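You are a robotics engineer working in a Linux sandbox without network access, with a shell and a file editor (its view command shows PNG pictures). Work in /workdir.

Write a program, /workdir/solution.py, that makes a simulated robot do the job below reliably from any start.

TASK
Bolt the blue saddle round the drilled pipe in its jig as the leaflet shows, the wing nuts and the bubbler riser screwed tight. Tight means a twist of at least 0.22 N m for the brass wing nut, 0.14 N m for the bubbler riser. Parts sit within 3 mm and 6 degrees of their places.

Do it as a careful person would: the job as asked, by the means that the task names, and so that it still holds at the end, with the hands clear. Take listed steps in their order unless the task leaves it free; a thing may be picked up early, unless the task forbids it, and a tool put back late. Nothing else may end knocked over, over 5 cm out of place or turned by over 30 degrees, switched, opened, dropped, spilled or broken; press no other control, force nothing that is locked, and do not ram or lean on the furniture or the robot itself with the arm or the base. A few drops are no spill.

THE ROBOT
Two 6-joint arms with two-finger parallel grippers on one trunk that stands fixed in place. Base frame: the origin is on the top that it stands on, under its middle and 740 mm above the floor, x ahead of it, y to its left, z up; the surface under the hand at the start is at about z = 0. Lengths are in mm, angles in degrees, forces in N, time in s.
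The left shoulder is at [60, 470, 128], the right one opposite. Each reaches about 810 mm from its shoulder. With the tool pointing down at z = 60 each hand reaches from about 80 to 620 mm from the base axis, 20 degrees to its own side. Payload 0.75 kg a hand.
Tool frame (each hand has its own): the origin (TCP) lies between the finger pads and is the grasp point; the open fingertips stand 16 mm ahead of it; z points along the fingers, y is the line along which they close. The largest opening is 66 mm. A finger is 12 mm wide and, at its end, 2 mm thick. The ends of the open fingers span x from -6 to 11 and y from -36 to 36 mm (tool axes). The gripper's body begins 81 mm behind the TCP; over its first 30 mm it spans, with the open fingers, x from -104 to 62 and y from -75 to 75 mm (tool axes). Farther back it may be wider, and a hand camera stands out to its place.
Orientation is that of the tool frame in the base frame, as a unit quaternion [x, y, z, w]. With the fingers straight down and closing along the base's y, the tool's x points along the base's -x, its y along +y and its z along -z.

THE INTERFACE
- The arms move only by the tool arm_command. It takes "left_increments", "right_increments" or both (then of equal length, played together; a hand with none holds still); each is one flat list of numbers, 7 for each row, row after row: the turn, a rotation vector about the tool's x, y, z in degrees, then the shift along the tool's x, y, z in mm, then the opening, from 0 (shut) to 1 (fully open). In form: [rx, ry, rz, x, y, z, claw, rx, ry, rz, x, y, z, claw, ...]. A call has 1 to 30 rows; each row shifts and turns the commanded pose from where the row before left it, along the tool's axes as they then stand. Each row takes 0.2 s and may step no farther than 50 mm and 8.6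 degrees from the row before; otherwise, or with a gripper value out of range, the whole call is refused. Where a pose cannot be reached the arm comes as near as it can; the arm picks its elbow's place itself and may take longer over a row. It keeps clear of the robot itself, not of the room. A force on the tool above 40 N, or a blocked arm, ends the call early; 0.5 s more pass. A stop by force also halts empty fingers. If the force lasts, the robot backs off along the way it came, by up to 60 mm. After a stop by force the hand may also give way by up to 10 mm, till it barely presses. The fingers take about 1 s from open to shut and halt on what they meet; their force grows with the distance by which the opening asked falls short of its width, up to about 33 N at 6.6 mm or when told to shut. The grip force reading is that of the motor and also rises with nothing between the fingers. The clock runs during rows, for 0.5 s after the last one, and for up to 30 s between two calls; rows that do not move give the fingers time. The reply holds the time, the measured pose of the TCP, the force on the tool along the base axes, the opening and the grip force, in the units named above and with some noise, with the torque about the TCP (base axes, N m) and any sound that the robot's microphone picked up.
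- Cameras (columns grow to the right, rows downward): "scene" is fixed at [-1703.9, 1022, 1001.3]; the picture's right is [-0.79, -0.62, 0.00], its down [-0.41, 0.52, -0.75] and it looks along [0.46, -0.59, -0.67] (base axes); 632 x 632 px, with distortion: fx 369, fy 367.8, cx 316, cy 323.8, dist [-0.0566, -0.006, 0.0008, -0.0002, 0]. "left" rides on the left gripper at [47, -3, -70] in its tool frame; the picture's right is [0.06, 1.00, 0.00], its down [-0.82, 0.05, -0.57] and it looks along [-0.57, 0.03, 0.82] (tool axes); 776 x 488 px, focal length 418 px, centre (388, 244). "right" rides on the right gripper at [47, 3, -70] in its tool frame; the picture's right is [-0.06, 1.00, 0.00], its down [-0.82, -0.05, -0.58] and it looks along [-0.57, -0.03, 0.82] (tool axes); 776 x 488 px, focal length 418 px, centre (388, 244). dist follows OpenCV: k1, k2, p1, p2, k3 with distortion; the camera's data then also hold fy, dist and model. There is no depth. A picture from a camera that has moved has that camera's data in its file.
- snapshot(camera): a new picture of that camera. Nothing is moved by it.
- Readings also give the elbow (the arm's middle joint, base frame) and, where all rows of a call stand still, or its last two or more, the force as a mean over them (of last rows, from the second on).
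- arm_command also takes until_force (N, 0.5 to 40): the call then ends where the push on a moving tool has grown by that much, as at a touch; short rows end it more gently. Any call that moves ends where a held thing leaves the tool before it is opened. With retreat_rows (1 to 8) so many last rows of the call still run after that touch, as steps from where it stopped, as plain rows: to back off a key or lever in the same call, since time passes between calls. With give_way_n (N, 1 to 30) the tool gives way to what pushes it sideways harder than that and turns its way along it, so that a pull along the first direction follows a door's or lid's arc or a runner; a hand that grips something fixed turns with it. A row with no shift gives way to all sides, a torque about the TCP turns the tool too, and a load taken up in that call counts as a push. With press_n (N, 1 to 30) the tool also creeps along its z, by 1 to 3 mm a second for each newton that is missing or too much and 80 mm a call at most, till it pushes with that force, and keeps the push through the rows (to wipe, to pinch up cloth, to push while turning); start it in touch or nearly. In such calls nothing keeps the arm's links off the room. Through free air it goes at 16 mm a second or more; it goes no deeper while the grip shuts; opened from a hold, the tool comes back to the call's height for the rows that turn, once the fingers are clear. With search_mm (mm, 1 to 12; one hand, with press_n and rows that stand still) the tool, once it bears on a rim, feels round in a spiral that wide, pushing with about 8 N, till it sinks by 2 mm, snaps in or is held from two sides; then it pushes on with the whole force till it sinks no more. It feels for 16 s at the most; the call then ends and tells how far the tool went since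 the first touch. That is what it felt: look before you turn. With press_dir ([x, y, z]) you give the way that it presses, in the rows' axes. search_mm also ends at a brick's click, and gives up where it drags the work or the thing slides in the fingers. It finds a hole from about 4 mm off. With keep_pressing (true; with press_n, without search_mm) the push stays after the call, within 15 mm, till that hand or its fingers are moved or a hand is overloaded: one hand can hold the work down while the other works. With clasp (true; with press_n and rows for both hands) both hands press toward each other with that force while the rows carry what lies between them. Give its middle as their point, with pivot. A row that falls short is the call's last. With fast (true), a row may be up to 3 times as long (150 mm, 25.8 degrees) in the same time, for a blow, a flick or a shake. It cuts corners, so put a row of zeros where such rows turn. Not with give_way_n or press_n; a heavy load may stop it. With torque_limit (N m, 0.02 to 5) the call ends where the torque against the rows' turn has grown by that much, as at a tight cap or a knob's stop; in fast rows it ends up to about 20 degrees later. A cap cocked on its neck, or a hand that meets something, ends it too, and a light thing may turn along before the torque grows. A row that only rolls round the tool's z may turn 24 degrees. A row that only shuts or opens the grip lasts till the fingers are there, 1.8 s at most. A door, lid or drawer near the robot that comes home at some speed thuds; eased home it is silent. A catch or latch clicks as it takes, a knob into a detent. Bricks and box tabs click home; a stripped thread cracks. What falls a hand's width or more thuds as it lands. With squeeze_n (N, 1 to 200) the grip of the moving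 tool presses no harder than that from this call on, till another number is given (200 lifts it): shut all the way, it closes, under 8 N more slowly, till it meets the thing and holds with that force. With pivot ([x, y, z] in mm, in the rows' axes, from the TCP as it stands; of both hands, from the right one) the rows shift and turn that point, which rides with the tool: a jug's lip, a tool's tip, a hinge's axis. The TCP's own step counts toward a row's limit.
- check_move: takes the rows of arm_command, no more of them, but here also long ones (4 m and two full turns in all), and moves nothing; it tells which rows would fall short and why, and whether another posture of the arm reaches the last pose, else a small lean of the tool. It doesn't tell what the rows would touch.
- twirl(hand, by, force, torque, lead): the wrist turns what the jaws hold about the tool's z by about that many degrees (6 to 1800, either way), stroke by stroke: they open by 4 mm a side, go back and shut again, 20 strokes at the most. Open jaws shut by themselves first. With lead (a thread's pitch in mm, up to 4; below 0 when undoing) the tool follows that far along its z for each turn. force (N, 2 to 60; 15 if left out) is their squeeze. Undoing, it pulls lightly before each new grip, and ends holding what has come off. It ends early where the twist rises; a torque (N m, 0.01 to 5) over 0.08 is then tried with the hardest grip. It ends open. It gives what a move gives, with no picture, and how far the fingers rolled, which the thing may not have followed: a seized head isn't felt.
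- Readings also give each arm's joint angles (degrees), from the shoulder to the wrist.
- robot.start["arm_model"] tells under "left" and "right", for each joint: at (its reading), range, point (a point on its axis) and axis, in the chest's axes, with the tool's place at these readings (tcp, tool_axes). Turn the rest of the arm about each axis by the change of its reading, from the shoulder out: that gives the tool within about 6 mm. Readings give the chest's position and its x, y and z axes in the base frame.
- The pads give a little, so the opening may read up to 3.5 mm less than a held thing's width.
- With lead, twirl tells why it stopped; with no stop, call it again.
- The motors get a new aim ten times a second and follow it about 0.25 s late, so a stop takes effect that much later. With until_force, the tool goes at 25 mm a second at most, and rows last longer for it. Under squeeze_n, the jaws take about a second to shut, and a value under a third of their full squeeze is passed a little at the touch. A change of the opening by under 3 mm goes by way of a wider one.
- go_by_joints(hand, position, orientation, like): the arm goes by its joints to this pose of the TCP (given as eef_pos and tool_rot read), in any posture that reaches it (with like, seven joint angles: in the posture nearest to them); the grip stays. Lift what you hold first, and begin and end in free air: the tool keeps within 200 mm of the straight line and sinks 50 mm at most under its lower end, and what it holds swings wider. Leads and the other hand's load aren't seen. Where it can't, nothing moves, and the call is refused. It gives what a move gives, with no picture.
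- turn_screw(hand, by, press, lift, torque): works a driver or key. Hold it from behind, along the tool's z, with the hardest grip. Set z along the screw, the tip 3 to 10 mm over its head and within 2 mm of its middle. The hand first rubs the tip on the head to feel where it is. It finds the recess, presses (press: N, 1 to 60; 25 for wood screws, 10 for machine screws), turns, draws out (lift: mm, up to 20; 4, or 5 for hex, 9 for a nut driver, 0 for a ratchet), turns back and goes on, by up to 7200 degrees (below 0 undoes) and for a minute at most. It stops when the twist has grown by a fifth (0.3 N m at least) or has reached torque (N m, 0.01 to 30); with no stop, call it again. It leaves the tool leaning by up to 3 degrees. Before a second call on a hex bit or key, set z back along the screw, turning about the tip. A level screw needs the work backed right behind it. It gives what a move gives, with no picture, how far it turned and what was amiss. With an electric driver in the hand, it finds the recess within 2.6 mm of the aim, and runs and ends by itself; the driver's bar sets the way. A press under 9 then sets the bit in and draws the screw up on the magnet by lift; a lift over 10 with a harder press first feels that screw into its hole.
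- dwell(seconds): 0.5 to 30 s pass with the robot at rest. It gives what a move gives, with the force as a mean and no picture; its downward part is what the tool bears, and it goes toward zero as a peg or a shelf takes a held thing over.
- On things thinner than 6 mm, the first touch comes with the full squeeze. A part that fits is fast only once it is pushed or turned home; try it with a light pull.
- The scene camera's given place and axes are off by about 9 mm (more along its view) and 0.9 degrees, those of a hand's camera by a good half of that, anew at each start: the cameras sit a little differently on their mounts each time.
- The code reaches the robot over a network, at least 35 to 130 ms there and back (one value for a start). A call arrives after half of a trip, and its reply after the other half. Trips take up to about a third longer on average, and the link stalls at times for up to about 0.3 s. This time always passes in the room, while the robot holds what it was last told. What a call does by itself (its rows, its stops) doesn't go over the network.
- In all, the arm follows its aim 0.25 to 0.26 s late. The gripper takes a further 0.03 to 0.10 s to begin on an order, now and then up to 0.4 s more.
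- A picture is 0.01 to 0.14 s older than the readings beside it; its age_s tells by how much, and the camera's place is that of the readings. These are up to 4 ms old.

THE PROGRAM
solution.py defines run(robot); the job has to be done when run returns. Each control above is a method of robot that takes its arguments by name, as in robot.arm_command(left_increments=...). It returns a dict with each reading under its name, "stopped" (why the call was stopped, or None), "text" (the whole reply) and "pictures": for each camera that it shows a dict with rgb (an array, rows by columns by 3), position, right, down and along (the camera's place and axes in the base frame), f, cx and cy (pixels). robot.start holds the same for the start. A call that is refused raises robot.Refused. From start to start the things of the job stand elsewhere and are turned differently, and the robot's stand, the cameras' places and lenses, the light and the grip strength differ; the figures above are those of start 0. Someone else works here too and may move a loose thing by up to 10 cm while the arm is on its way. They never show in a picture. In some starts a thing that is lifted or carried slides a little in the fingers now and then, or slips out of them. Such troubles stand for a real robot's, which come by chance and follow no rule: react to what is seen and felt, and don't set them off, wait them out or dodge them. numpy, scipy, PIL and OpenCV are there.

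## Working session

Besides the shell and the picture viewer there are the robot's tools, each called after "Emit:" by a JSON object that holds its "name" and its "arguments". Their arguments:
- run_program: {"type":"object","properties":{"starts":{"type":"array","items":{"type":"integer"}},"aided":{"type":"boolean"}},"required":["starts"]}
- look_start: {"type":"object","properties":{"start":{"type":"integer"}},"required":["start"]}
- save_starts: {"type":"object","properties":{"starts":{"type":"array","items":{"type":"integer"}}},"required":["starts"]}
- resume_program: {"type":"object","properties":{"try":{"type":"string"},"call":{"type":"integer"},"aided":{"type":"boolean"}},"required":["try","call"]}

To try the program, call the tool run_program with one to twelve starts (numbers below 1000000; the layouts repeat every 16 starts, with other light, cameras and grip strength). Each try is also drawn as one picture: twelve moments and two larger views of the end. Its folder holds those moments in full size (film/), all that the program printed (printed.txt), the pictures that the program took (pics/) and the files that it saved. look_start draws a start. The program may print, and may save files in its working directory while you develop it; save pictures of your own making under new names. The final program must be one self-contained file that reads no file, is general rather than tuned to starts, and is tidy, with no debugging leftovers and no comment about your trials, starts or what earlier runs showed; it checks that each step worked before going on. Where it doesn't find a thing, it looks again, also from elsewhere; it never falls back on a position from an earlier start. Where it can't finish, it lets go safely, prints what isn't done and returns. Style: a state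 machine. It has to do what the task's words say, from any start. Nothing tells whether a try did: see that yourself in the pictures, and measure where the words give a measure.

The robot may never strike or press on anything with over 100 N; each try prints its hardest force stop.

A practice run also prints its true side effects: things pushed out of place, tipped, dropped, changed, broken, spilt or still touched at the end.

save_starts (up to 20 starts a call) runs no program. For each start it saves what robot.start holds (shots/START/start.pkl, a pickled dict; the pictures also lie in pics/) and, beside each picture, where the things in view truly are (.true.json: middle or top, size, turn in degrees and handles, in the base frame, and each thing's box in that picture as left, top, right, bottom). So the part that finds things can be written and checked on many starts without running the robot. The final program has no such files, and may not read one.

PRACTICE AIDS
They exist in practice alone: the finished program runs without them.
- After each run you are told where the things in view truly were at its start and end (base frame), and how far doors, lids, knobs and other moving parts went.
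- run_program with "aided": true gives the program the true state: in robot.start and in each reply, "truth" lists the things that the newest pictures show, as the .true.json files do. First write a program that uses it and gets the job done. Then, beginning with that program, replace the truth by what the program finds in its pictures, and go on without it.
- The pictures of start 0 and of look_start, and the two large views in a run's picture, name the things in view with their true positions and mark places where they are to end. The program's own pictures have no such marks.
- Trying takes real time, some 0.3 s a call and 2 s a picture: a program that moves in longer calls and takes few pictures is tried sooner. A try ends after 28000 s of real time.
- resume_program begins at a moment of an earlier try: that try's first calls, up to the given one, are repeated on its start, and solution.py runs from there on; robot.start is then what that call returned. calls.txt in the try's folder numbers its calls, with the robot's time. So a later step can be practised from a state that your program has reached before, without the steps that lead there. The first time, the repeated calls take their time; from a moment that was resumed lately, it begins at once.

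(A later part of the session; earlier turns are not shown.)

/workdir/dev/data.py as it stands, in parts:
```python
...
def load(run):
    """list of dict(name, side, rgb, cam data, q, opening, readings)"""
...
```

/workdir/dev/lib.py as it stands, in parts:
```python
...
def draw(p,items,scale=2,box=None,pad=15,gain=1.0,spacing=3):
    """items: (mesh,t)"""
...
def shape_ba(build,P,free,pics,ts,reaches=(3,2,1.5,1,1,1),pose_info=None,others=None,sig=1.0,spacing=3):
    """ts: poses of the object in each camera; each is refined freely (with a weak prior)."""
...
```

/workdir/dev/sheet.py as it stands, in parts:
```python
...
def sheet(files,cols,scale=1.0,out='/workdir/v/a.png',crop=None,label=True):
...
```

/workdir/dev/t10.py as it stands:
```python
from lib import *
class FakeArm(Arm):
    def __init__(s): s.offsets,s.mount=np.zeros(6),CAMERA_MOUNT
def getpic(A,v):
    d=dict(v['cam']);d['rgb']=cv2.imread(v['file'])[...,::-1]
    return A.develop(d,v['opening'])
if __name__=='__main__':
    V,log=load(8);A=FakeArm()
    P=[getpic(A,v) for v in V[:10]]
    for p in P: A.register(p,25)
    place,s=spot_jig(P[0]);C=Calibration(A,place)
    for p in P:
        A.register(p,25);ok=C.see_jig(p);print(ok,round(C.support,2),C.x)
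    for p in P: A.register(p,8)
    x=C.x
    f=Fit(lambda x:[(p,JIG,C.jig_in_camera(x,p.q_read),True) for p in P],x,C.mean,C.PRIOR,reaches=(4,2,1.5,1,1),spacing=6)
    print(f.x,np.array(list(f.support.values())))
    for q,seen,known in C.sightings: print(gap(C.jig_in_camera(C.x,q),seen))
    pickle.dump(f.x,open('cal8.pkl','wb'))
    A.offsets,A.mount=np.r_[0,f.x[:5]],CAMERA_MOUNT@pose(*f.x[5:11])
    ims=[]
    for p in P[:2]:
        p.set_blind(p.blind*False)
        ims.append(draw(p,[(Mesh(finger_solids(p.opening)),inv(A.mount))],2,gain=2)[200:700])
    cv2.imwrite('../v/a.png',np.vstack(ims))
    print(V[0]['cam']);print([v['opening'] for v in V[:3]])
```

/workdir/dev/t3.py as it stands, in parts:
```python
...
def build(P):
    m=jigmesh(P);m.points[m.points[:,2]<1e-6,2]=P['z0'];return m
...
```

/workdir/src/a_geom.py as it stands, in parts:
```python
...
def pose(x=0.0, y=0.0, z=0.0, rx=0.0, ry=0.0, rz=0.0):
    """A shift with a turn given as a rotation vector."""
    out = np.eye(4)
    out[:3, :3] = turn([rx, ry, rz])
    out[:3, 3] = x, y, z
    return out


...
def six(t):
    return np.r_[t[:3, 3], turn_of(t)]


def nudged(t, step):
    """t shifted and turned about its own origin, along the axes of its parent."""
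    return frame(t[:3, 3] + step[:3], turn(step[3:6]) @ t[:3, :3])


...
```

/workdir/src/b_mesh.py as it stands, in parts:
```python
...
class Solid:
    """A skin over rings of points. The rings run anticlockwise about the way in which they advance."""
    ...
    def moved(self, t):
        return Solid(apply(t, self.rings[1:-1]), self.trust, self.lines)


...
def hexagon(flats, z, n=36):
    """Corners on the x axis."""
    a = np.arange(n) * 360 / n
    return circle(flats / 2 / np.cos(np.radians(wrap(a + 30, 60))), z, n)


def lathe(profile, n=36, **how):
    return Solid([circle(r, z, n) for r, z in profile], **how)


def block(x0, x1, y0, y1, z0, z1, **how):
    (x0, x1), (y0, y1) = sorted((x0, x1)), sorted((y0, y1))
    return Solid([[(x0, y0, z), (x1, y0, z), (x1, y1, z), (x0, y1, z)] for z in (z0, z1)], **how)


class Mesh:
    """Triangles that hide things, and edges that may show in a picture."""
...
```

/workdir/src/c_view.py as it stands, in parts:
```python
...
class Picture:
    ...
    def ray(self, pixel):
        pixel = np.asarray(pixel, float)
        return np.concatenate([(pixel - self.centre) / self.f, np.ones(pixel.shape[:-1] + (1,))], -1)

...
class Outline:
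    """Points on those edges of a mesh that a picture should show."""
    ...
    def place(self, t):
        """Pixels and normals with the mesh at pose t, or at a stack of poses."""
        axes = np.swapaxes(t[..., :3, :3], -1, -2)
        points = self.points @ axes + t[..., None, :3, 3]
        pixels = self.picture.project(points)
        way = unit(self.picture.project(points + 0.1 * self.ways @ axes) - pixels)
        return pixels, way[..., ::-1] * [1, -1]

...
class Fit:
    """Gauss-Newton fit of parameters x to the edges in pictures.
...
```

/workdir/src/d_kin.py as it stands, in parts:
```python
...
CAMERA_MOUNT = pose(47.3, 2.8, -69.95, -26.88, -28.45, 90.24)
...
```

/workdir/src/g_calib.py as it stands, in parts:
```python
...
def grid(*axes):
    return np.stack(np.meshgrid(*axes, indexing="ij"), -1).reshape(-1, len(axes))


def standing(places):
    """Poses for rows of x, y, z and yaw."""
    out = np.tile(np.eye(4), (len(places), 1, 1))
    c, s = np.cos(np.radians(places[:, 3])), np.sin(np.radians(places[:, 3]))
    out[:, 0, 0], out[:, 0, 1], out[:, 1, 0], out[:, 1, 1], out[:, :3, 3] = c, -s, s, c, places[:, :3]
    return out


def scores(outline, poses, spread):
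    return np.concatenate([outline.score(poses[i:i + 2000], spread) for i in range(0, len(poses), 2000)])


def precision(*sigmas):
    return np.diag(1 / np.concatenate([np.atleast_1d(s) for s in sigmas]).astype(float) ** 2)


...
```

View /workdir/v/a.png

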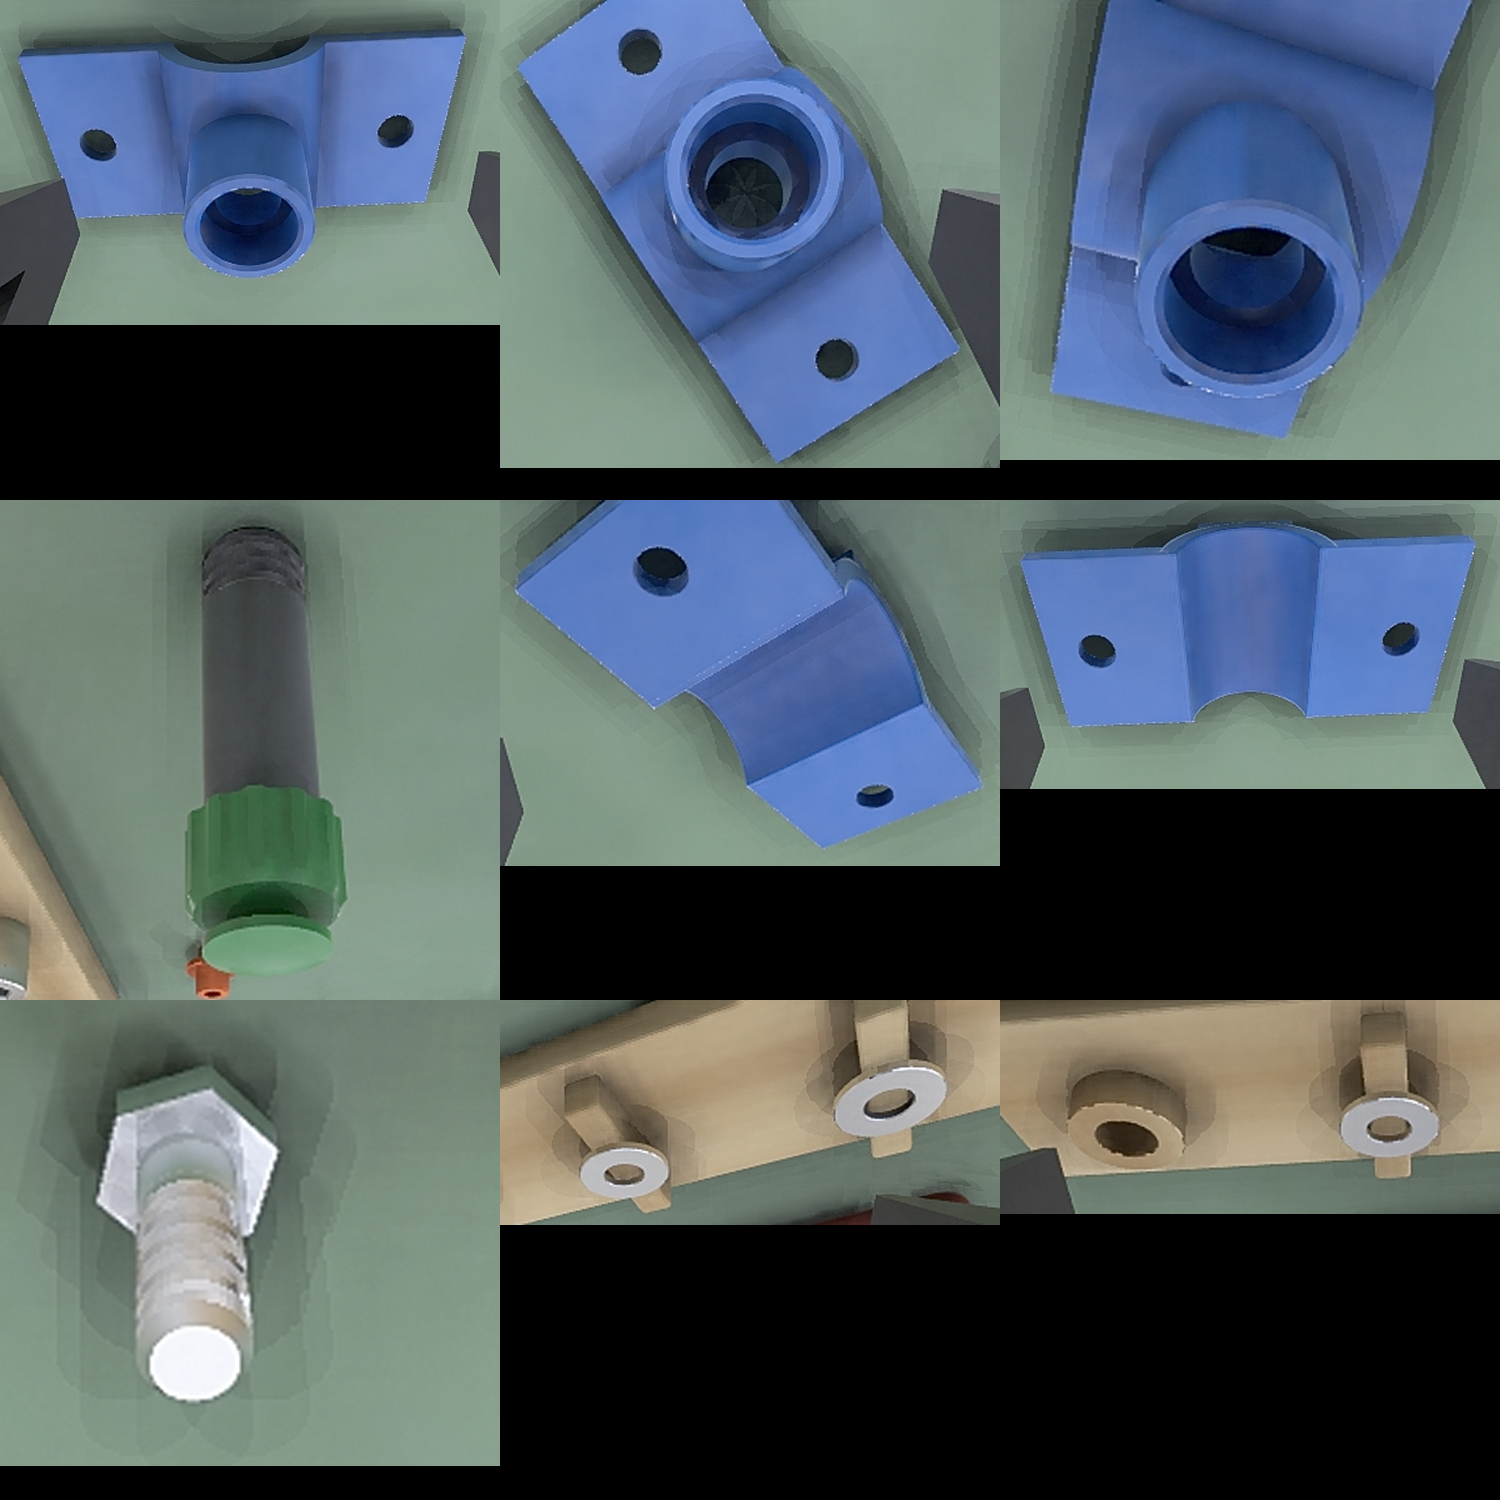

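View /workdir/v/b.png

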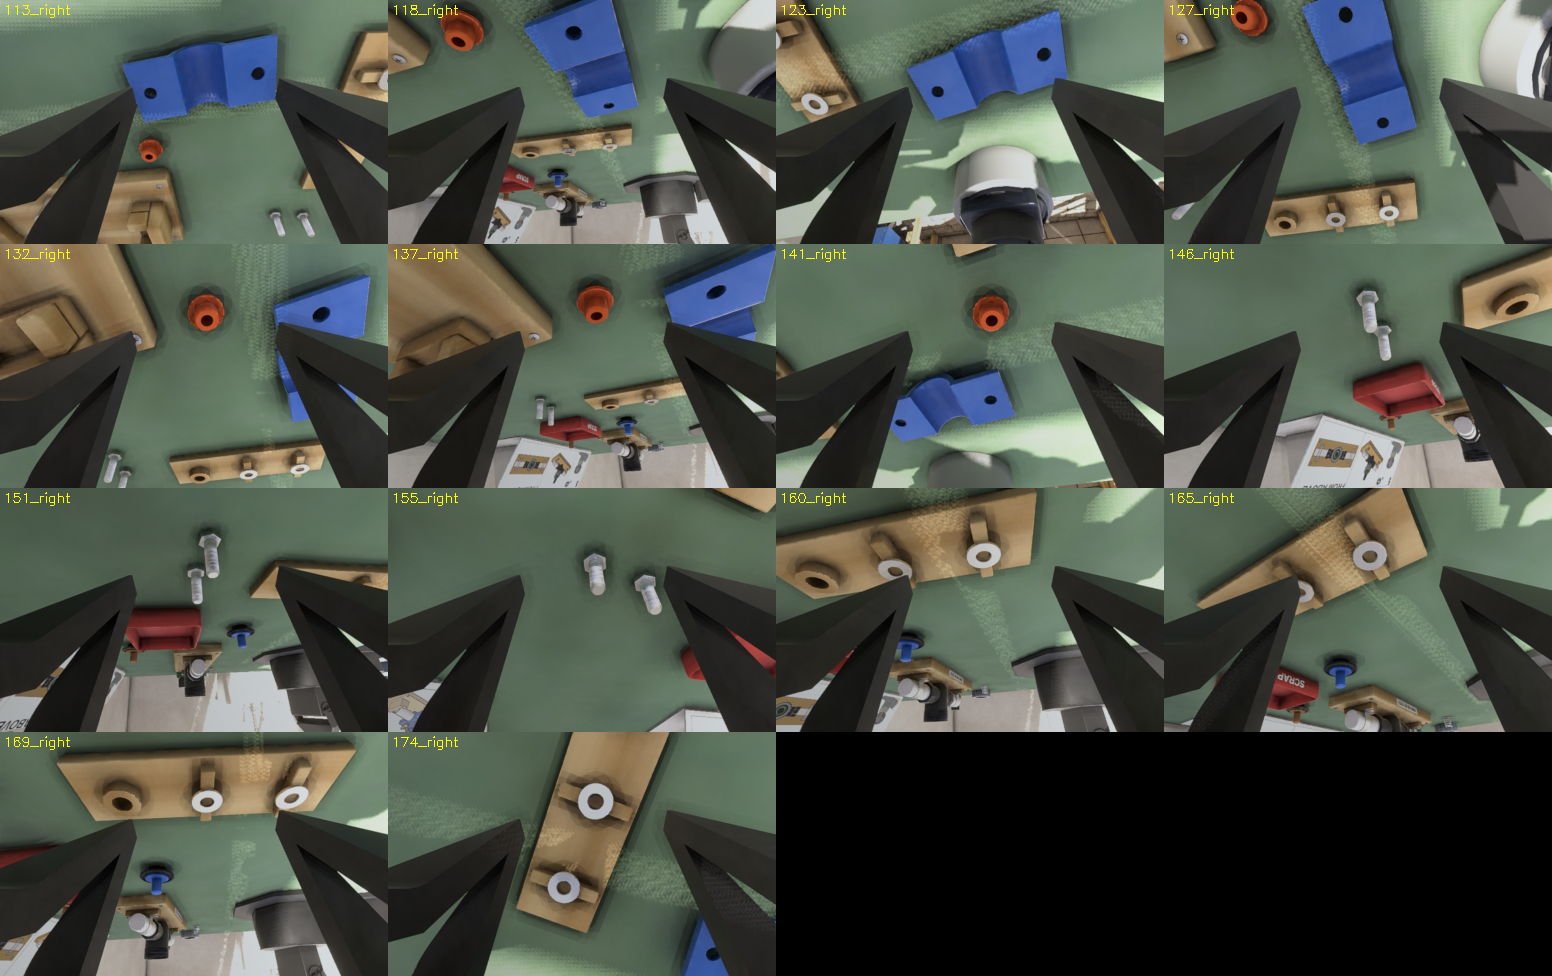

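```bash
cd /workdir/dev && cat > shapes.py <<'E'
from t10 import *
x1=pickle.load(open('cal_start1.pkl','rb'))[0];x8=pickle.load(open('cal8.pkl','rb'))
A1=FakeArm();A1.offsets,A1.mount=np.r_[1.0,x1[:5]],CAMERA_MOUNT@pose(*x1[5:11])
A8=FakeArm();A8.offsets,A8.mount=np.r_[0,x8[:5]],CAMERA_MOUNT@pose(*x8[5:11])
V5=load(5)[0];V8=load(8)[0]
def p5(*I): return [getpic(A1,V5[i]) for i in I]
def p8(*I): return [getpic(A8,V8[i]) for i in I]
def locate(M,pics,x,y,z,yaw,span=20,yaws=(0,),free=(0,1,5),step=1):
    best=None
    for w in yaws:
        pl=grid(x+np.arange(-span,span+.1,step),y+np.arange(-span,span+.1,step),[z],[yaw+w]);T=standing(pl)
        s=sum(scores(Outline(p,M,p.view@pose(x,y,z,rz=yaw+w)),p.view@T,3) for p in pics)/len(pics)
        if best is None or s.max()>best[0]: best=s.max(),T[s.argmax()]
    T=best[1];sg=np.full(6,1e-3);sg[list(free)]=5
    f=Fit(lambda d:[(p,M,p.view@nudged(T,d),True) for p in pics],np.zeros(6),np.zeros(6),precision(sg))
    T=nudged(T,f.x);print('at',six(T),round(best[0],2),np.array(list(f.support.values())));return T
def fitshape(build,P,free,groups,rounds=3,pfree=(0,1,5),out='/workdir/v/a.png',cols=3,sig=1.5):
    """groups: list of [pics,T]"""
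    for it in range(rounds):
        pics=[p for g in groups for p in g[0]];ts=[p.view@g[1] for g in groups for p in g[0]]
        P,ts=shape_ba(build,P,free,pics,ts,reaches=(4,3,2,1.5) if it==0 else (2,1.5,1,1),pose_info=precision([.2]*3,[.1]*3),sig=sig)
        M=build(P);sg=np.full(6,1e-3);sg[list(pfree)]=5
        for g in groups:
            f=Fit(lambda d:[(p,M,p.view@nudged(g[1],d),True) for p in g[0]],np.zeros(6),np.zeros(6),precision(sg),reaches=(2,1.5,1));g[1]=nudged(g[1],f.x)
    for g in groups: print(six(g[1]))
    ims=[]
    for p,t in zip(pics,ts):
        px=Outline(p,M,t).place(t)[0];sz=max(np.ptp(px,axis=0))+24
        ims.append(draw(p,[(M,t)],1500/cols/sz,'auto',12,gain=1.4,spacing=max(1.5,sz/70)))
    sheet(ims,cols,1,out=out);return P
E
cat >> ../src/b_mesh.py <<'E'


def strap(half_width, sections, **how):
    """A band as wide as x runs; each section gives y and z of its upper face, then of its lower face."""
    return Solid([[(-half_width, y0, z0), (half_width, y0, z0), (half_width, y1, z1), (-half_width, y1, z1)]
                  for y0, z0, y1, z1 in sections], **how)


def spot(radius, n=24, trust=1.0):
    """A round mark on a face, such as the mouth of a hole."""
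    return lathe([(radius, 0), (radius, 0.02)], n, trust=0, lines={1: trust})
E
cat > s1.py <<'E'
from shapes import *
def half(P,up):
    """pipe axis at z=0; flanges on the up side's opposite"""
    ri,ro,g,t,L=P['ri'],P['ro'],P['g'],P['t'],P['L']
    ai=np.linspace(np.arcsin(g/ri),np.pi-np.arcsin(g/ri),15);ao=np.linspace(np.arcsin((g+t)/ro),np.pi-np.arcsin((g+t)/ro),15)
    sec=[(-L,g+t,-L,g)]+[(-ro*np.cos(o),ro*np.sin(o),-ri*np.cos(i),ri*np.sin(i)) for i,o in zip(ai,ao)]+[(L,g+t,L,g)]
    return strap(P['W'],sec)
def outlet(P):
    s=[half(P,1).moved(pose(z=-P['g']))]
    s+=[spot(P['hr']).moved(pose(y=a*P['hy'],z=P['t'])) for a in (-1,1)]
    s.append(lathe([(P['br'],P['ro']-P['g']-7),(P['br'],P['H']-P['c0']),(P['br']-P['c0'],P['H']),(P['bi']+P['c1'],P['H']),(P['bi'],P['H']-P['c1']),(P['bi'],22)],lines={0:0,5:0}))
    return Mesh(s)
P=dict(ri=16.9,ro=21,g=1.5,t=4,L=53,W=24,hr=4.7,hy=40,br=15,H=44,c0=.7,c1=1.2,bi=11)
pics=p8(15,16,17,18,19,20)
T=locate(outlet(P),pics,381,-448,0,-39,yaws=(-2,0,2))
P=fitshape(outlet,P,list(P),[[pics,T]])
def lower(P):
    s=[half(P,1).moved(pose(z=P['H']+P['g'],ry=180))]
    s+=[spot(P['hr']).moved(pose(y=a*P['hy'],z=P['H'])) for a in (-1,1)]
    s.append(block(-P['W'],P['W'],-P['fy'],P['fy'],0,P['fz'],trust=.3))
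    return Mesh(s)
P=dict(ri=16.9,ro=21,g=1.5,t=4,L=53,W=24,hr=4.7,hy=40,H=20,fy=11,fz=3)
a=p8(28,29);b=p5(7,8,9,10)
G=[[a,locate(lower(P),a,102,51,0,15,yaws=(-2,0,2))],[b,locate(lower(P),b,136,-19,0,5,yaws=(-2,0,2))]]
P=fitshape(lower,P,list(P),G,out='/workdir/v/b.png')
E
time python3 s1.py
```

```text
at [ 383.74 -447.11   -0.     -0.     -0.    -38.89] 0.65 [0.56 0.32 0.41 0.49 0.42 0.52]
rms 0.301 {'ri': 16.63, 'ro': 20.89, 'g': 2.46, 't': 4.17, 'L': 53.0, 'W': 24.02, 'hr': 4.8, 'hy': 40.09, 'br': 14.55, 'H': 43.38, 'c0': 0.56, 'c1': 1.01, 'bi': 10.88}
rms 0.243 {'ri': 16.64, 'ro': 20.9, 'g': 2.49, 't': 4.15, 'L': 53.01, 'W': 24.02, 'hr': 4.81, 'hy': 40.09, 'br': 14.55, 'H': 43.37, 'c0': 0.59, 'c1': 1.02, 'bi': 10.88}
rms 0.243 {'ri': 16.64, 'ro': 20.9, 'g': 2.49, 't': 4.15, 'L': 53.01, 'W': 24.02, 'hr': 4.81, 'hy': 40.1, 'br': 14.55, 'H': 43.37, 'c0': 0.59, 'c1': 1.02, 'bi': 10.88}
[ 383.7  -447.11   -0.      0.     -0.    -38.9 ]
at [103.81  48.82  -0.     0.     0.    14.59] 0.56 [0.27 0.41]
at [126.25 -18.43  -0.     0.     0.     6.11] 0.62 [0.12 0.51 0.29 0.59]
rms 0.512 {'ri': 16.75, 'ro': 20.99, 'g': 2.48, 't': 4.3, 'L': 52.59, 'W': 23.69, 'hr': 4.61, 'hy': 39.71, 'H': 18.76, 'fy': 10.75, 'fz': 3.87}
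rms 0.411 {'ri': 16.77, 'ro': 21.08, 'g': 2.41, 't': 4.34, 'L': 52.71, 'W': 23.8, 'hr': 4.63, 'hy': 39.8, 'H': 18.22, 'fy': 11.01, 'fz': 4.14}
rms 0.398 {'ri': 16.8, 'ro': 21.21, 'g': 2.43, 't': 4.41, 'L': 52.75, 'W': 23.85, 'hr': 4.66, 'hy': 39.81, 'H': 17.94, 'fy': 11.31, 'fz': 3.9}
[104.1   50.13  -0.     0.     0.    14.58]
[126.18 -17.22  -0.     0.    -0.     6.08]
real	0m16.945s
user	0m24.746s
sys	0m0.775s
```

View /workdir/v/a.png

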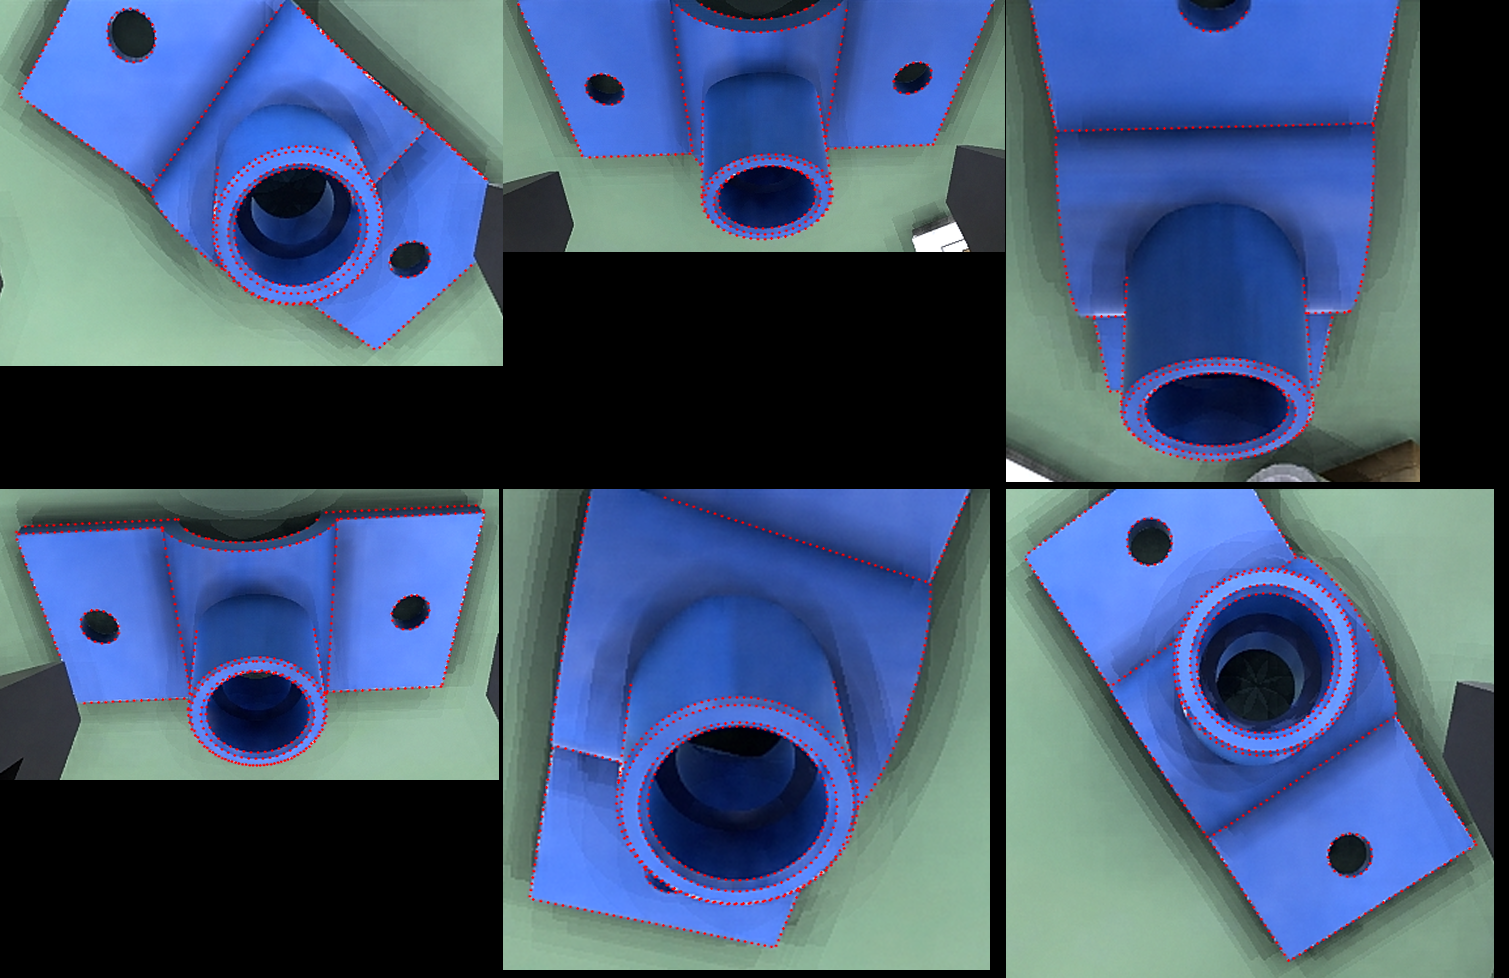

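View /workdir/v/b.png

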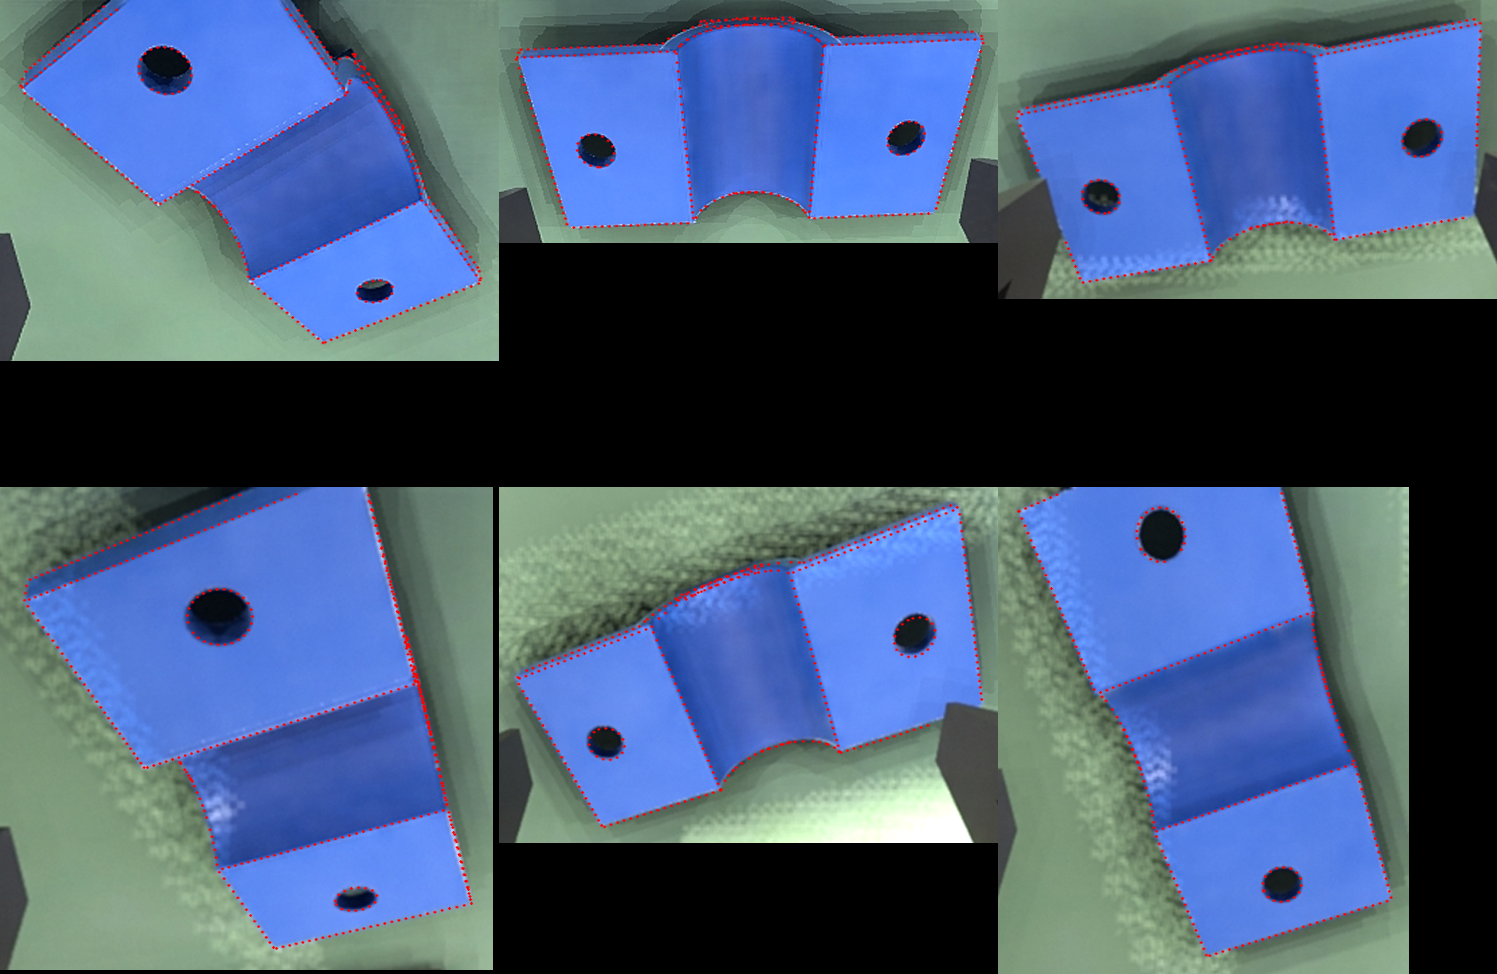

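```bash
cd /workdir/dev && cat > s2.py <<'E'
from shapes import *
exec(open('s1.py').read().split("def outlet")[0])
def lower(P):
    s=[half(P,1).moved(pose(z=P['H']+P['g'],ry=180))]
    s+=[spot(P['hr']).moved(pose(y=a*P['hy'],z=P['H'])) for a in (-1,1)]
    s.append(block(-P['W'],P['W'],-P['fy'],P['fy'],0,P['fz'],trust=.3))
    return Mesh(s)
P=dict(ri=16.8,ro=21,g=2.4,t=4,L=53,W=24,hr=4.7,hy=40,H=20,fy=11,fz=3)
a=p8(28,29);b=p5(7,8,9,10)
G=[[a,locate(lower(P),a,104,50,-1,15,free=range(6))],[b,locate(lower(P),b,126,-18,-2,6,free=range(6))]]
P=fitshape(lower,P,[k for k in P if k not in('L','hy','H')],G,pfree=range(6),out='/workdir/v/b.png')
def nut(P):
    s=[lathe([(P['r0'],0),(P['r1'],P['h']),(P['ri'],P['h']),(P['ri'],1)],lines={0:.3,3:0})]
    pts=np.array([[P[f'x{i}'],P[f'z{i}']] for i in range(8)])
    for rz in (0,180):
        s.append(Solid([[(x,y,z) for x,z in pts] for y in (P['t'],-P['t'])]).moved(pose(rz=rz)))
    return Mesh(s)
P=dict(r0=7,r1=6,h=12,ri=4,t=1.4)
for i,(x,z) in enumerate([(6,3),(11,6),(17,14),(17.5,19),(15,23),(11,22),(8,18),(5.5,12)]): P[f'x{i}']=x;P[f'z{i}']=z
a=p8(10,11,12,13,14)
P=fitshape(nut,P,list(P),[[a,locate(nut(P),a,318,-354,0,-40,span=8,yaws=(-2,0,2),step=.5)]],rounds=4)
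E
time python3 s2.py
```

```text
at [104.58  51.08  -3.95  -0.28   0.11  14.49] 0.66 [0.86 0.85]
at [126.22 -17.16  -2.19  -0.09  -0.02   6.06] 0.81 [0.64 0.8  0.43 0.85]
rms 0.338 {'ri': 16.87, 'ro': 21.46, 'g': 2.39, 't': 4.67, 'L': 53.0, 'W': 24.0, 'hr': 4.7, 'hy': 40.0, 'H': 20.0, 'fy': 11.61, 'fz': 5.24}
rms 0.268 {'ri': 16.89, 'ro': 21.54, 'g': 2.48, 't': 4.68, 'L': 53.0, 'W': 24.02, 'hr': 4.71, 'hy': 40.0, 'H': 20.0, 'fy': 11.77, 'fz': 5.89}
rms 0.271 {'ri': 16.9, 'ro': 21.55, 'g': 2.51, 't': 4.68, 'L': 53.0, 'W': 24.03, 'hr': 4.71, 'hy': 40.0, 'H': 20.0, 'fy': 11.75, 'fz': 5.96}
[104.63  51.13  -4.01  -0.43   0.44  14.45]
[126.28 -17.08  -2.39  -0.11   0.36   6.07]
at [ 318.87 -354.17   -0.      0.     -0.    -40.49] 0.62 [0.42 0.44 0.26 0.48 0.42]
rms 0.395 {'r0': 8.01, 'r1': 6.64, 'h': 12.08, 'ri': 4.25, 't': 1.51, 'x0': 7.54, 'z0': 3.5, 'x1': 11.13, 'z1': 5.81, 'x2': 16.3, 'z2': 12.95, 'x3': 17.24, 'z3': 18.5, 'x4': 15.13, 'z4': 21.94, 'x5': 10.44, 'z5': 21.79, 'x6': 8.76, 'z6': 19.85, 'x7': 6.34, 'z7': 12.19}
rms 0.294 {'r0': 8.1, 'r1': 6.64, 'h': 12.09, 'ri': 4.25, 't': 1.51, 'x0': 7.6, 'z0': 3.56, 'x1': 11.24, 'z1': 5.9, 'x2': 15.94, 'z2': 12.35, 'x3': 17.24, 'z3': 18.51, 'x4': 15.14, 'z4': 21.94, 'x5': 10.0, 'z5': 21.57, 'x6': 9.05, 'z6': 20.51, 'x7': 6.27, 'z7': 12.11}
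rms 0.282 {'r0': 8.11, 'r1': 6.64, 'h': 12.13, 'ri': 4.25, 't': 1.52, 'x0': 7.6, 'z0': 3.59, 'x1': 11.18, 'z1': 5.91, 'x2': 15.61, 'z2': 11.77, 'x3': 17.24, 'z3': 18.52, 'x4': 15.13, 'z4': 21.99, 'x5': 9.79, 'z5': 21.48, 'x6': 8.84, 'z6': 19.86, 'x7': 6.25, 'z7': 12.16}
rms 0.284 {'r0': 8.11, 'r1': 6.64, 'h': 12.13, 'ri': 4.25, 't': 1.52, 'x0': 7.59, 'z0': 3.61, 'x1': 11.15, 'z1': 5.87, 'x2': 15.33, 'z2': 11.31, 'x3': 17.25, 'z3': 18.51, 'x4': 15.08, 'z4': 22.02, 'x5': 9.79, 'z5': 21.45, 'x6': 8.8, 'z6': 19.79, 'x7': 6.26, 'z7': 12.12}
[ 318.87 -354.11   -0.      0.      0.    -40.51]
real	0m8.848s
user	0m10.377s
sys	0m0.638s
```

View /workdir/v/a.png

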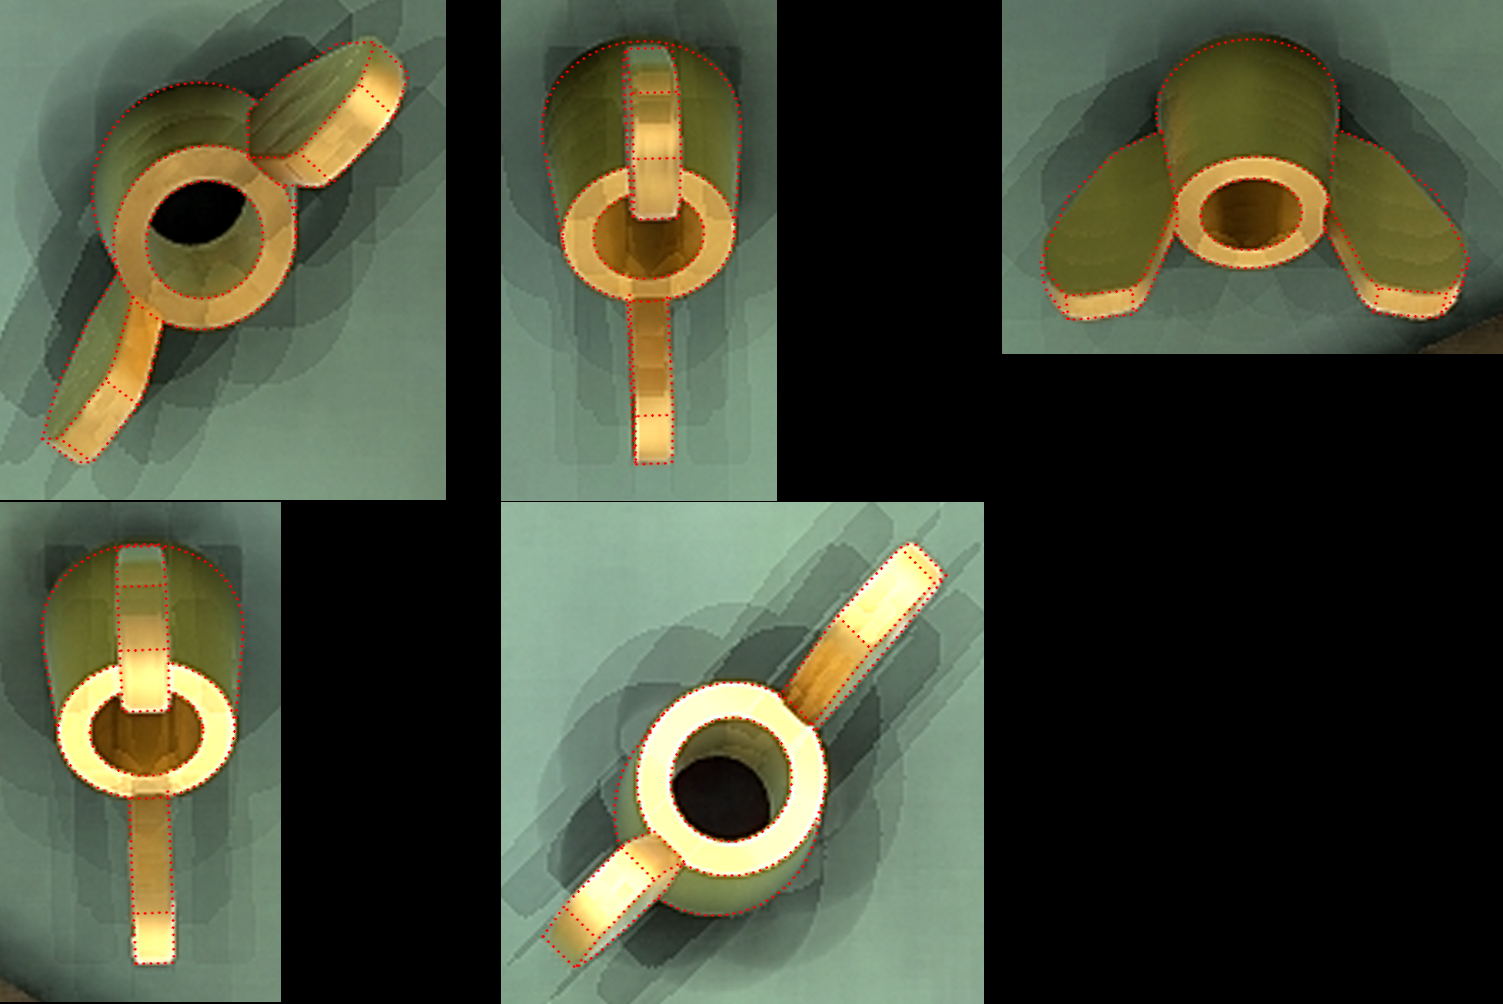

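```bash
cd /workdir/dev && cat > s3.py <<'E'
from shapes import *
def bolt(P):
    return Mesh([Solid([hexagon(P['af'],0),hexagon(P['af'],P['hh'])]),lathe([(P['r'],P['hh']),(P['r'],P['H']-P['c']),(P['r1'],P['H'])],lines={0:.3,1:0})])
P=dict(af=13,hh=5.3,r=4,H=31,c=1.2,r1=3.2)
a=p8(30,31,32,33);b=p5(14,15,16)
G=[[a,locate(bolt(P),a,298,-31,-1,76+30,span=8,yaws=range(-30,30,6),free=(0,1,2,5),step=.5)],[b,locate(bolt(P),b,331,66,-3,-69+30,span=10,yaws=range(-30,30,6),free=(0,1,2,5),step=.5)]]
P=fitshape(bolt,P,list(P),G,pfree=(0,1,2,5),cols=4)
def riser(P):
    return Mesh([lathe([(P['r0'],0),(P['r1'],P['z1']),(P['r2'],P['z1']+.5),(P['r2'],P['z2']),(P['r3'],P['z2']),(P['r3'],P['z3']),(P['r4'],P['z3']),(P['r4'],P['z4']),(P['r5'],P['z4']),(P['r5'],P['z5']),(4,88)],lines={1:0,2:0})])
P=dict(r0=10,r1=10.6,z1=14,r2=10.5,z2=62,r3=13.3,z3=78,r4=6,z4=84,r5=10,z5=86.5)
a=p8(21,22,23)
P=fitshape(riser,P,list(P),[[a,locate(riser(P),a,168,-327,0,0,span=8,free=(0,1),step=.5)]],pfree=(0,1),out='/workdir/v/b.png',rounds=4)
E
time python3 s3.py
```

```text
at [298.4  -31.36  -2.75  -0.    -0.   106.6 ] 0.63 [0.67 0.67 0.69 0.81]
at [329.28  68.3   -3.16  -0.     0.   -36.99] 0.58 [0.65 0.68 0.65]
rms 0.378 {'af': 13.09, 'hh': 4.66, 'r': 4.03, 'H': 30.62, 'c': 1.77, 'r1': 3.03}
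rms 0.295 {'af': 13.11, 'hh': 4.38, 'r': 4.03, 'H': 30.28, 'c': 1.86, 'r1': 3.03}
rms 0.288 {'af': 13.11, 'hh': 4.24, 'r': 4.03, 'H': 30.12, 'c': 1.93, 'r1': 3.02}
[298.4  -31.35  -1.7   -0.    -0.   106.37]
[329.31  68.31  -2.1   -0.     0.   -37.26]
at [ 168.14 -325.97   -0.      0.     -0.     -0.  ] 0.55 [0.44 0.53 0.28]
rms 0.583 {'r0': 10.12, 'r1': 10.43, 'z1': 13.96, 'r2': 10.45, 'z2': 61.56, 'r3': 13.18, 'z3': 79.38, 'r4': 6.87, 'z4': 83.94, 'r5': 11.06, 'z5': 85.89}
rms 0.439 {'r0': 10.21, 'r1': 10.47, 'z1': 13.88, 'r2': 10.46, 'z2': 61.67, 'r3': 13.2, 'z3': 79.45, 'r4': 6.74, 'z4': 83.95, 'r5': 11.03, 'z5': 85.95}
rms 0.435 {'r0': 10.24, 'r1': 10.49, 'z1': 13.88, 'r2': 10.46, 'z2': 61.76, 'r3': 13.25, 'z3': 79.5, 'r4': 6.31, 'z4': 83.96, 'r5': 11.03, 'z5': 85.96}
rms 0.436 {'r0': 10.26, 'r1': 10.48, 'z1': 13.88, 'r2': 10.46, 'z2': 61.79, 'r3': 13.29, 'z3': 79.53, 'r4': 4.94, 'z4': 83.96, 'r5': 11.03, 'z5': 85.95}
[ 167.79 -325.8    -0.     -0.     -0.     -0.  ]
real	0m7.044s
user	0m7.671s
sys	0m0.472s
```

View /workdir/v/a.png

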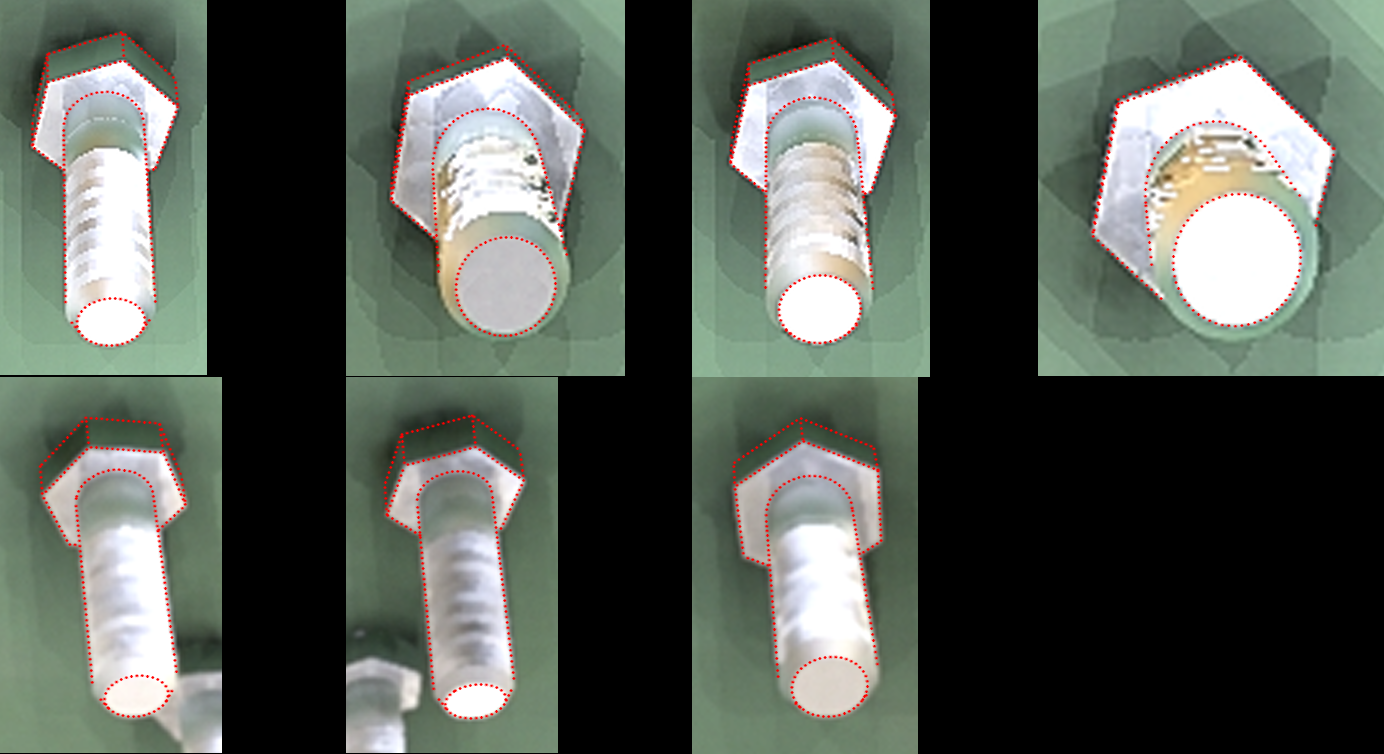

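View /workdir/v/b.png

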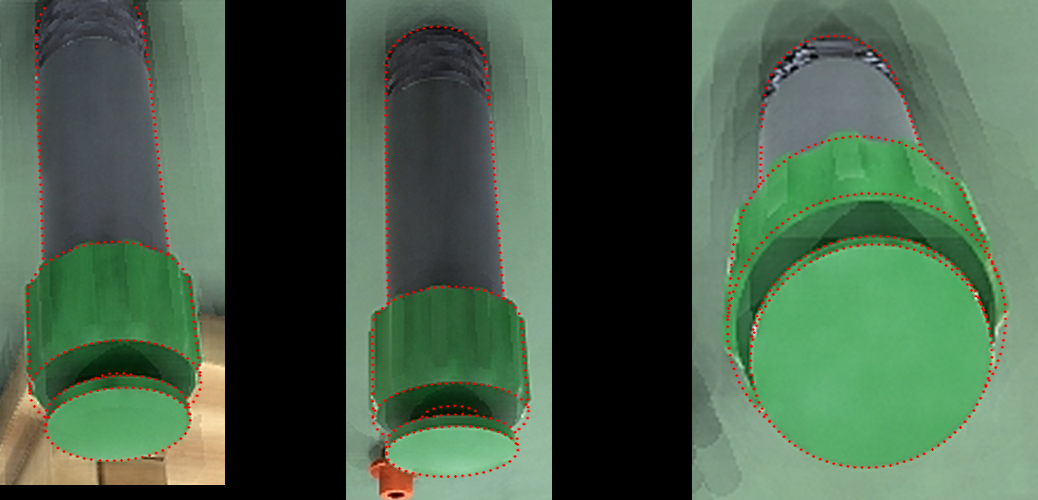

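```bash
cd /workdir/dev && cat > s4.py <<'E'
from shapes import *
def pipe(P):
    a=np.arange(24)*2*np.pi/24;y=P['hr']*np.sin(a)
    ring=np.c_[P['hr']*np.cos(a),y,np.sqrt(P['r']**2-y**2)]
    return Mesh([lathe([(P['ri'],-P['L']),(P['r'],-P['L']),(P['r'],P['L']),(P['ri'],P['L'])],48,lines={0:.5,3:.5}).moved(pose(ry=90)),Solid([ring,ring+[0,0,.02]],trust=0,lines={1:2})])
P=dict(r=16.7,ri=13.3,L=100,hr=6)
a=p8(24,25,26,27)
P=fitshape(pipe,P,list(P),[[a,locate(pipe(P),a,421,-272,24,-88,span=8,yaws=(-1,0,1),free=range(6),step=1)]],pfree=range(6),cols=2)
def grom(P):
    return Mesh([lathe([(P['r0'],0),(P['r0'],P['z0']),(P['r1'],P['z0']),(P['r1'],P['z1']),(P['r2'],P['z1']),(P['r2'],21),(P['ri'],21),(P['ri'],2)],lines={7:0})])
P=dict(r0=5.5,z0=8,r1=11,z1=10.5,r2=6.7,ri=3.2)
a=p5(11,12,13)
t=[o for f in glob.glob('/workdir/shots/1/pics/*.true.json') for o in json.load(open(f)) if 'grommet' in o['name']];print(t)
px=[[411,140],[413,120],[430,138]];p=a[0];r=p.camera[:3,:3]@p.ray(px[0]);c=p.camera[:3,3]+r*(12-p.camera[2,3])/r[2];print(c)
P=fitshape(grom,P,list(P),[[a,locate(grom(P),a,c[0],c[1],-2,0,span=8,free=(0,1,2),step=.5)]],pfree=(0,1,2),out='/workdir/v/b.png',rounds=4)
def board(P):
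    s=[block(-26,26,-85,85,0,P['bz'],lines={0:.2})]
    for y in (0,P['sy']):
        s.append(block(-P['rx'],P['rx'],y-P['ry'],y+P['ry'],P['bz'],P['rz'],trust=.4,lines={0:0}))
        s.append(lathe([(P['wo'],P['rz']),(P['wo'],P['wz']),(P['wi'],P['wz']),(P['wi'],P['rz']+.1)],lines={0:.3,3:0.0}).moved(pose(y=y)))
    s.append(lathe([(P['ho'],P['bz']),(P['ho'],P['hz']),(P['hi'],P['hz']),(P['hi'],P['bz'])],trust=.5,lines={0:0,3:0}).moved(pose(y=P['hy'])))
    return Mesh(s)
P=dict(bz=6,sy=-55,rx=18,ry=3.5,rz=16,wo=10,wz=18,wi=4.5,ho=11,hz=14,hi=6,hy=55)
a=p8(34,35);b=p5(17,18,19,20)
G=[[a,locate(board(P),a,405,94,-4,-95,span=10,yaws=(-1,0,1,179,180,181),free=range(6))],[b,locate(board(P),b,191,121,-3,-94,span=10,yaws=(-1,0,1,179,180,181),free=range(6))]]
P=fitshape(board,P,list(P),G,pfree=range(6),cols=2,out='/workdir/v/c.png',rounds=4)
E
time python3 s4.py
```

```text
at [ 421.24 -271.75   23.27   -3.14    2.8   -87.75] 0.86 [0.94 0.95 0.94 0.99]
rms 0.177 {'r': 16.8, 'ri': 13.3, 'L': 99.87, 'hr': 6.2}
rms 0.164 {'r': 16.82, 'ri': 13.3, 'L': 99.93, 'hr': 6.21}
rms 0.163 {'r': 16.82, 'ri': 13.3, 'L': 99.97, 'hr': 6.22}
[ 421.29 -271.71   23.06   -2.92    2.59  -87.76]Traceback (most recent call last):
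  File "/workdir/dev/s4.py", line 13, in <module>
    t=[o for f in glob.glob('/workdir/shots/1/pics/*.true.json') for o in json.load(open(f)) if 'grommet' in o['name']];print(t)
                                                                                                             ~^^^^^^^^
TypeError: string indices must be integers, not 'str'

real	0m3.331s
user	0m3.192s
sys	0m0.328s
```

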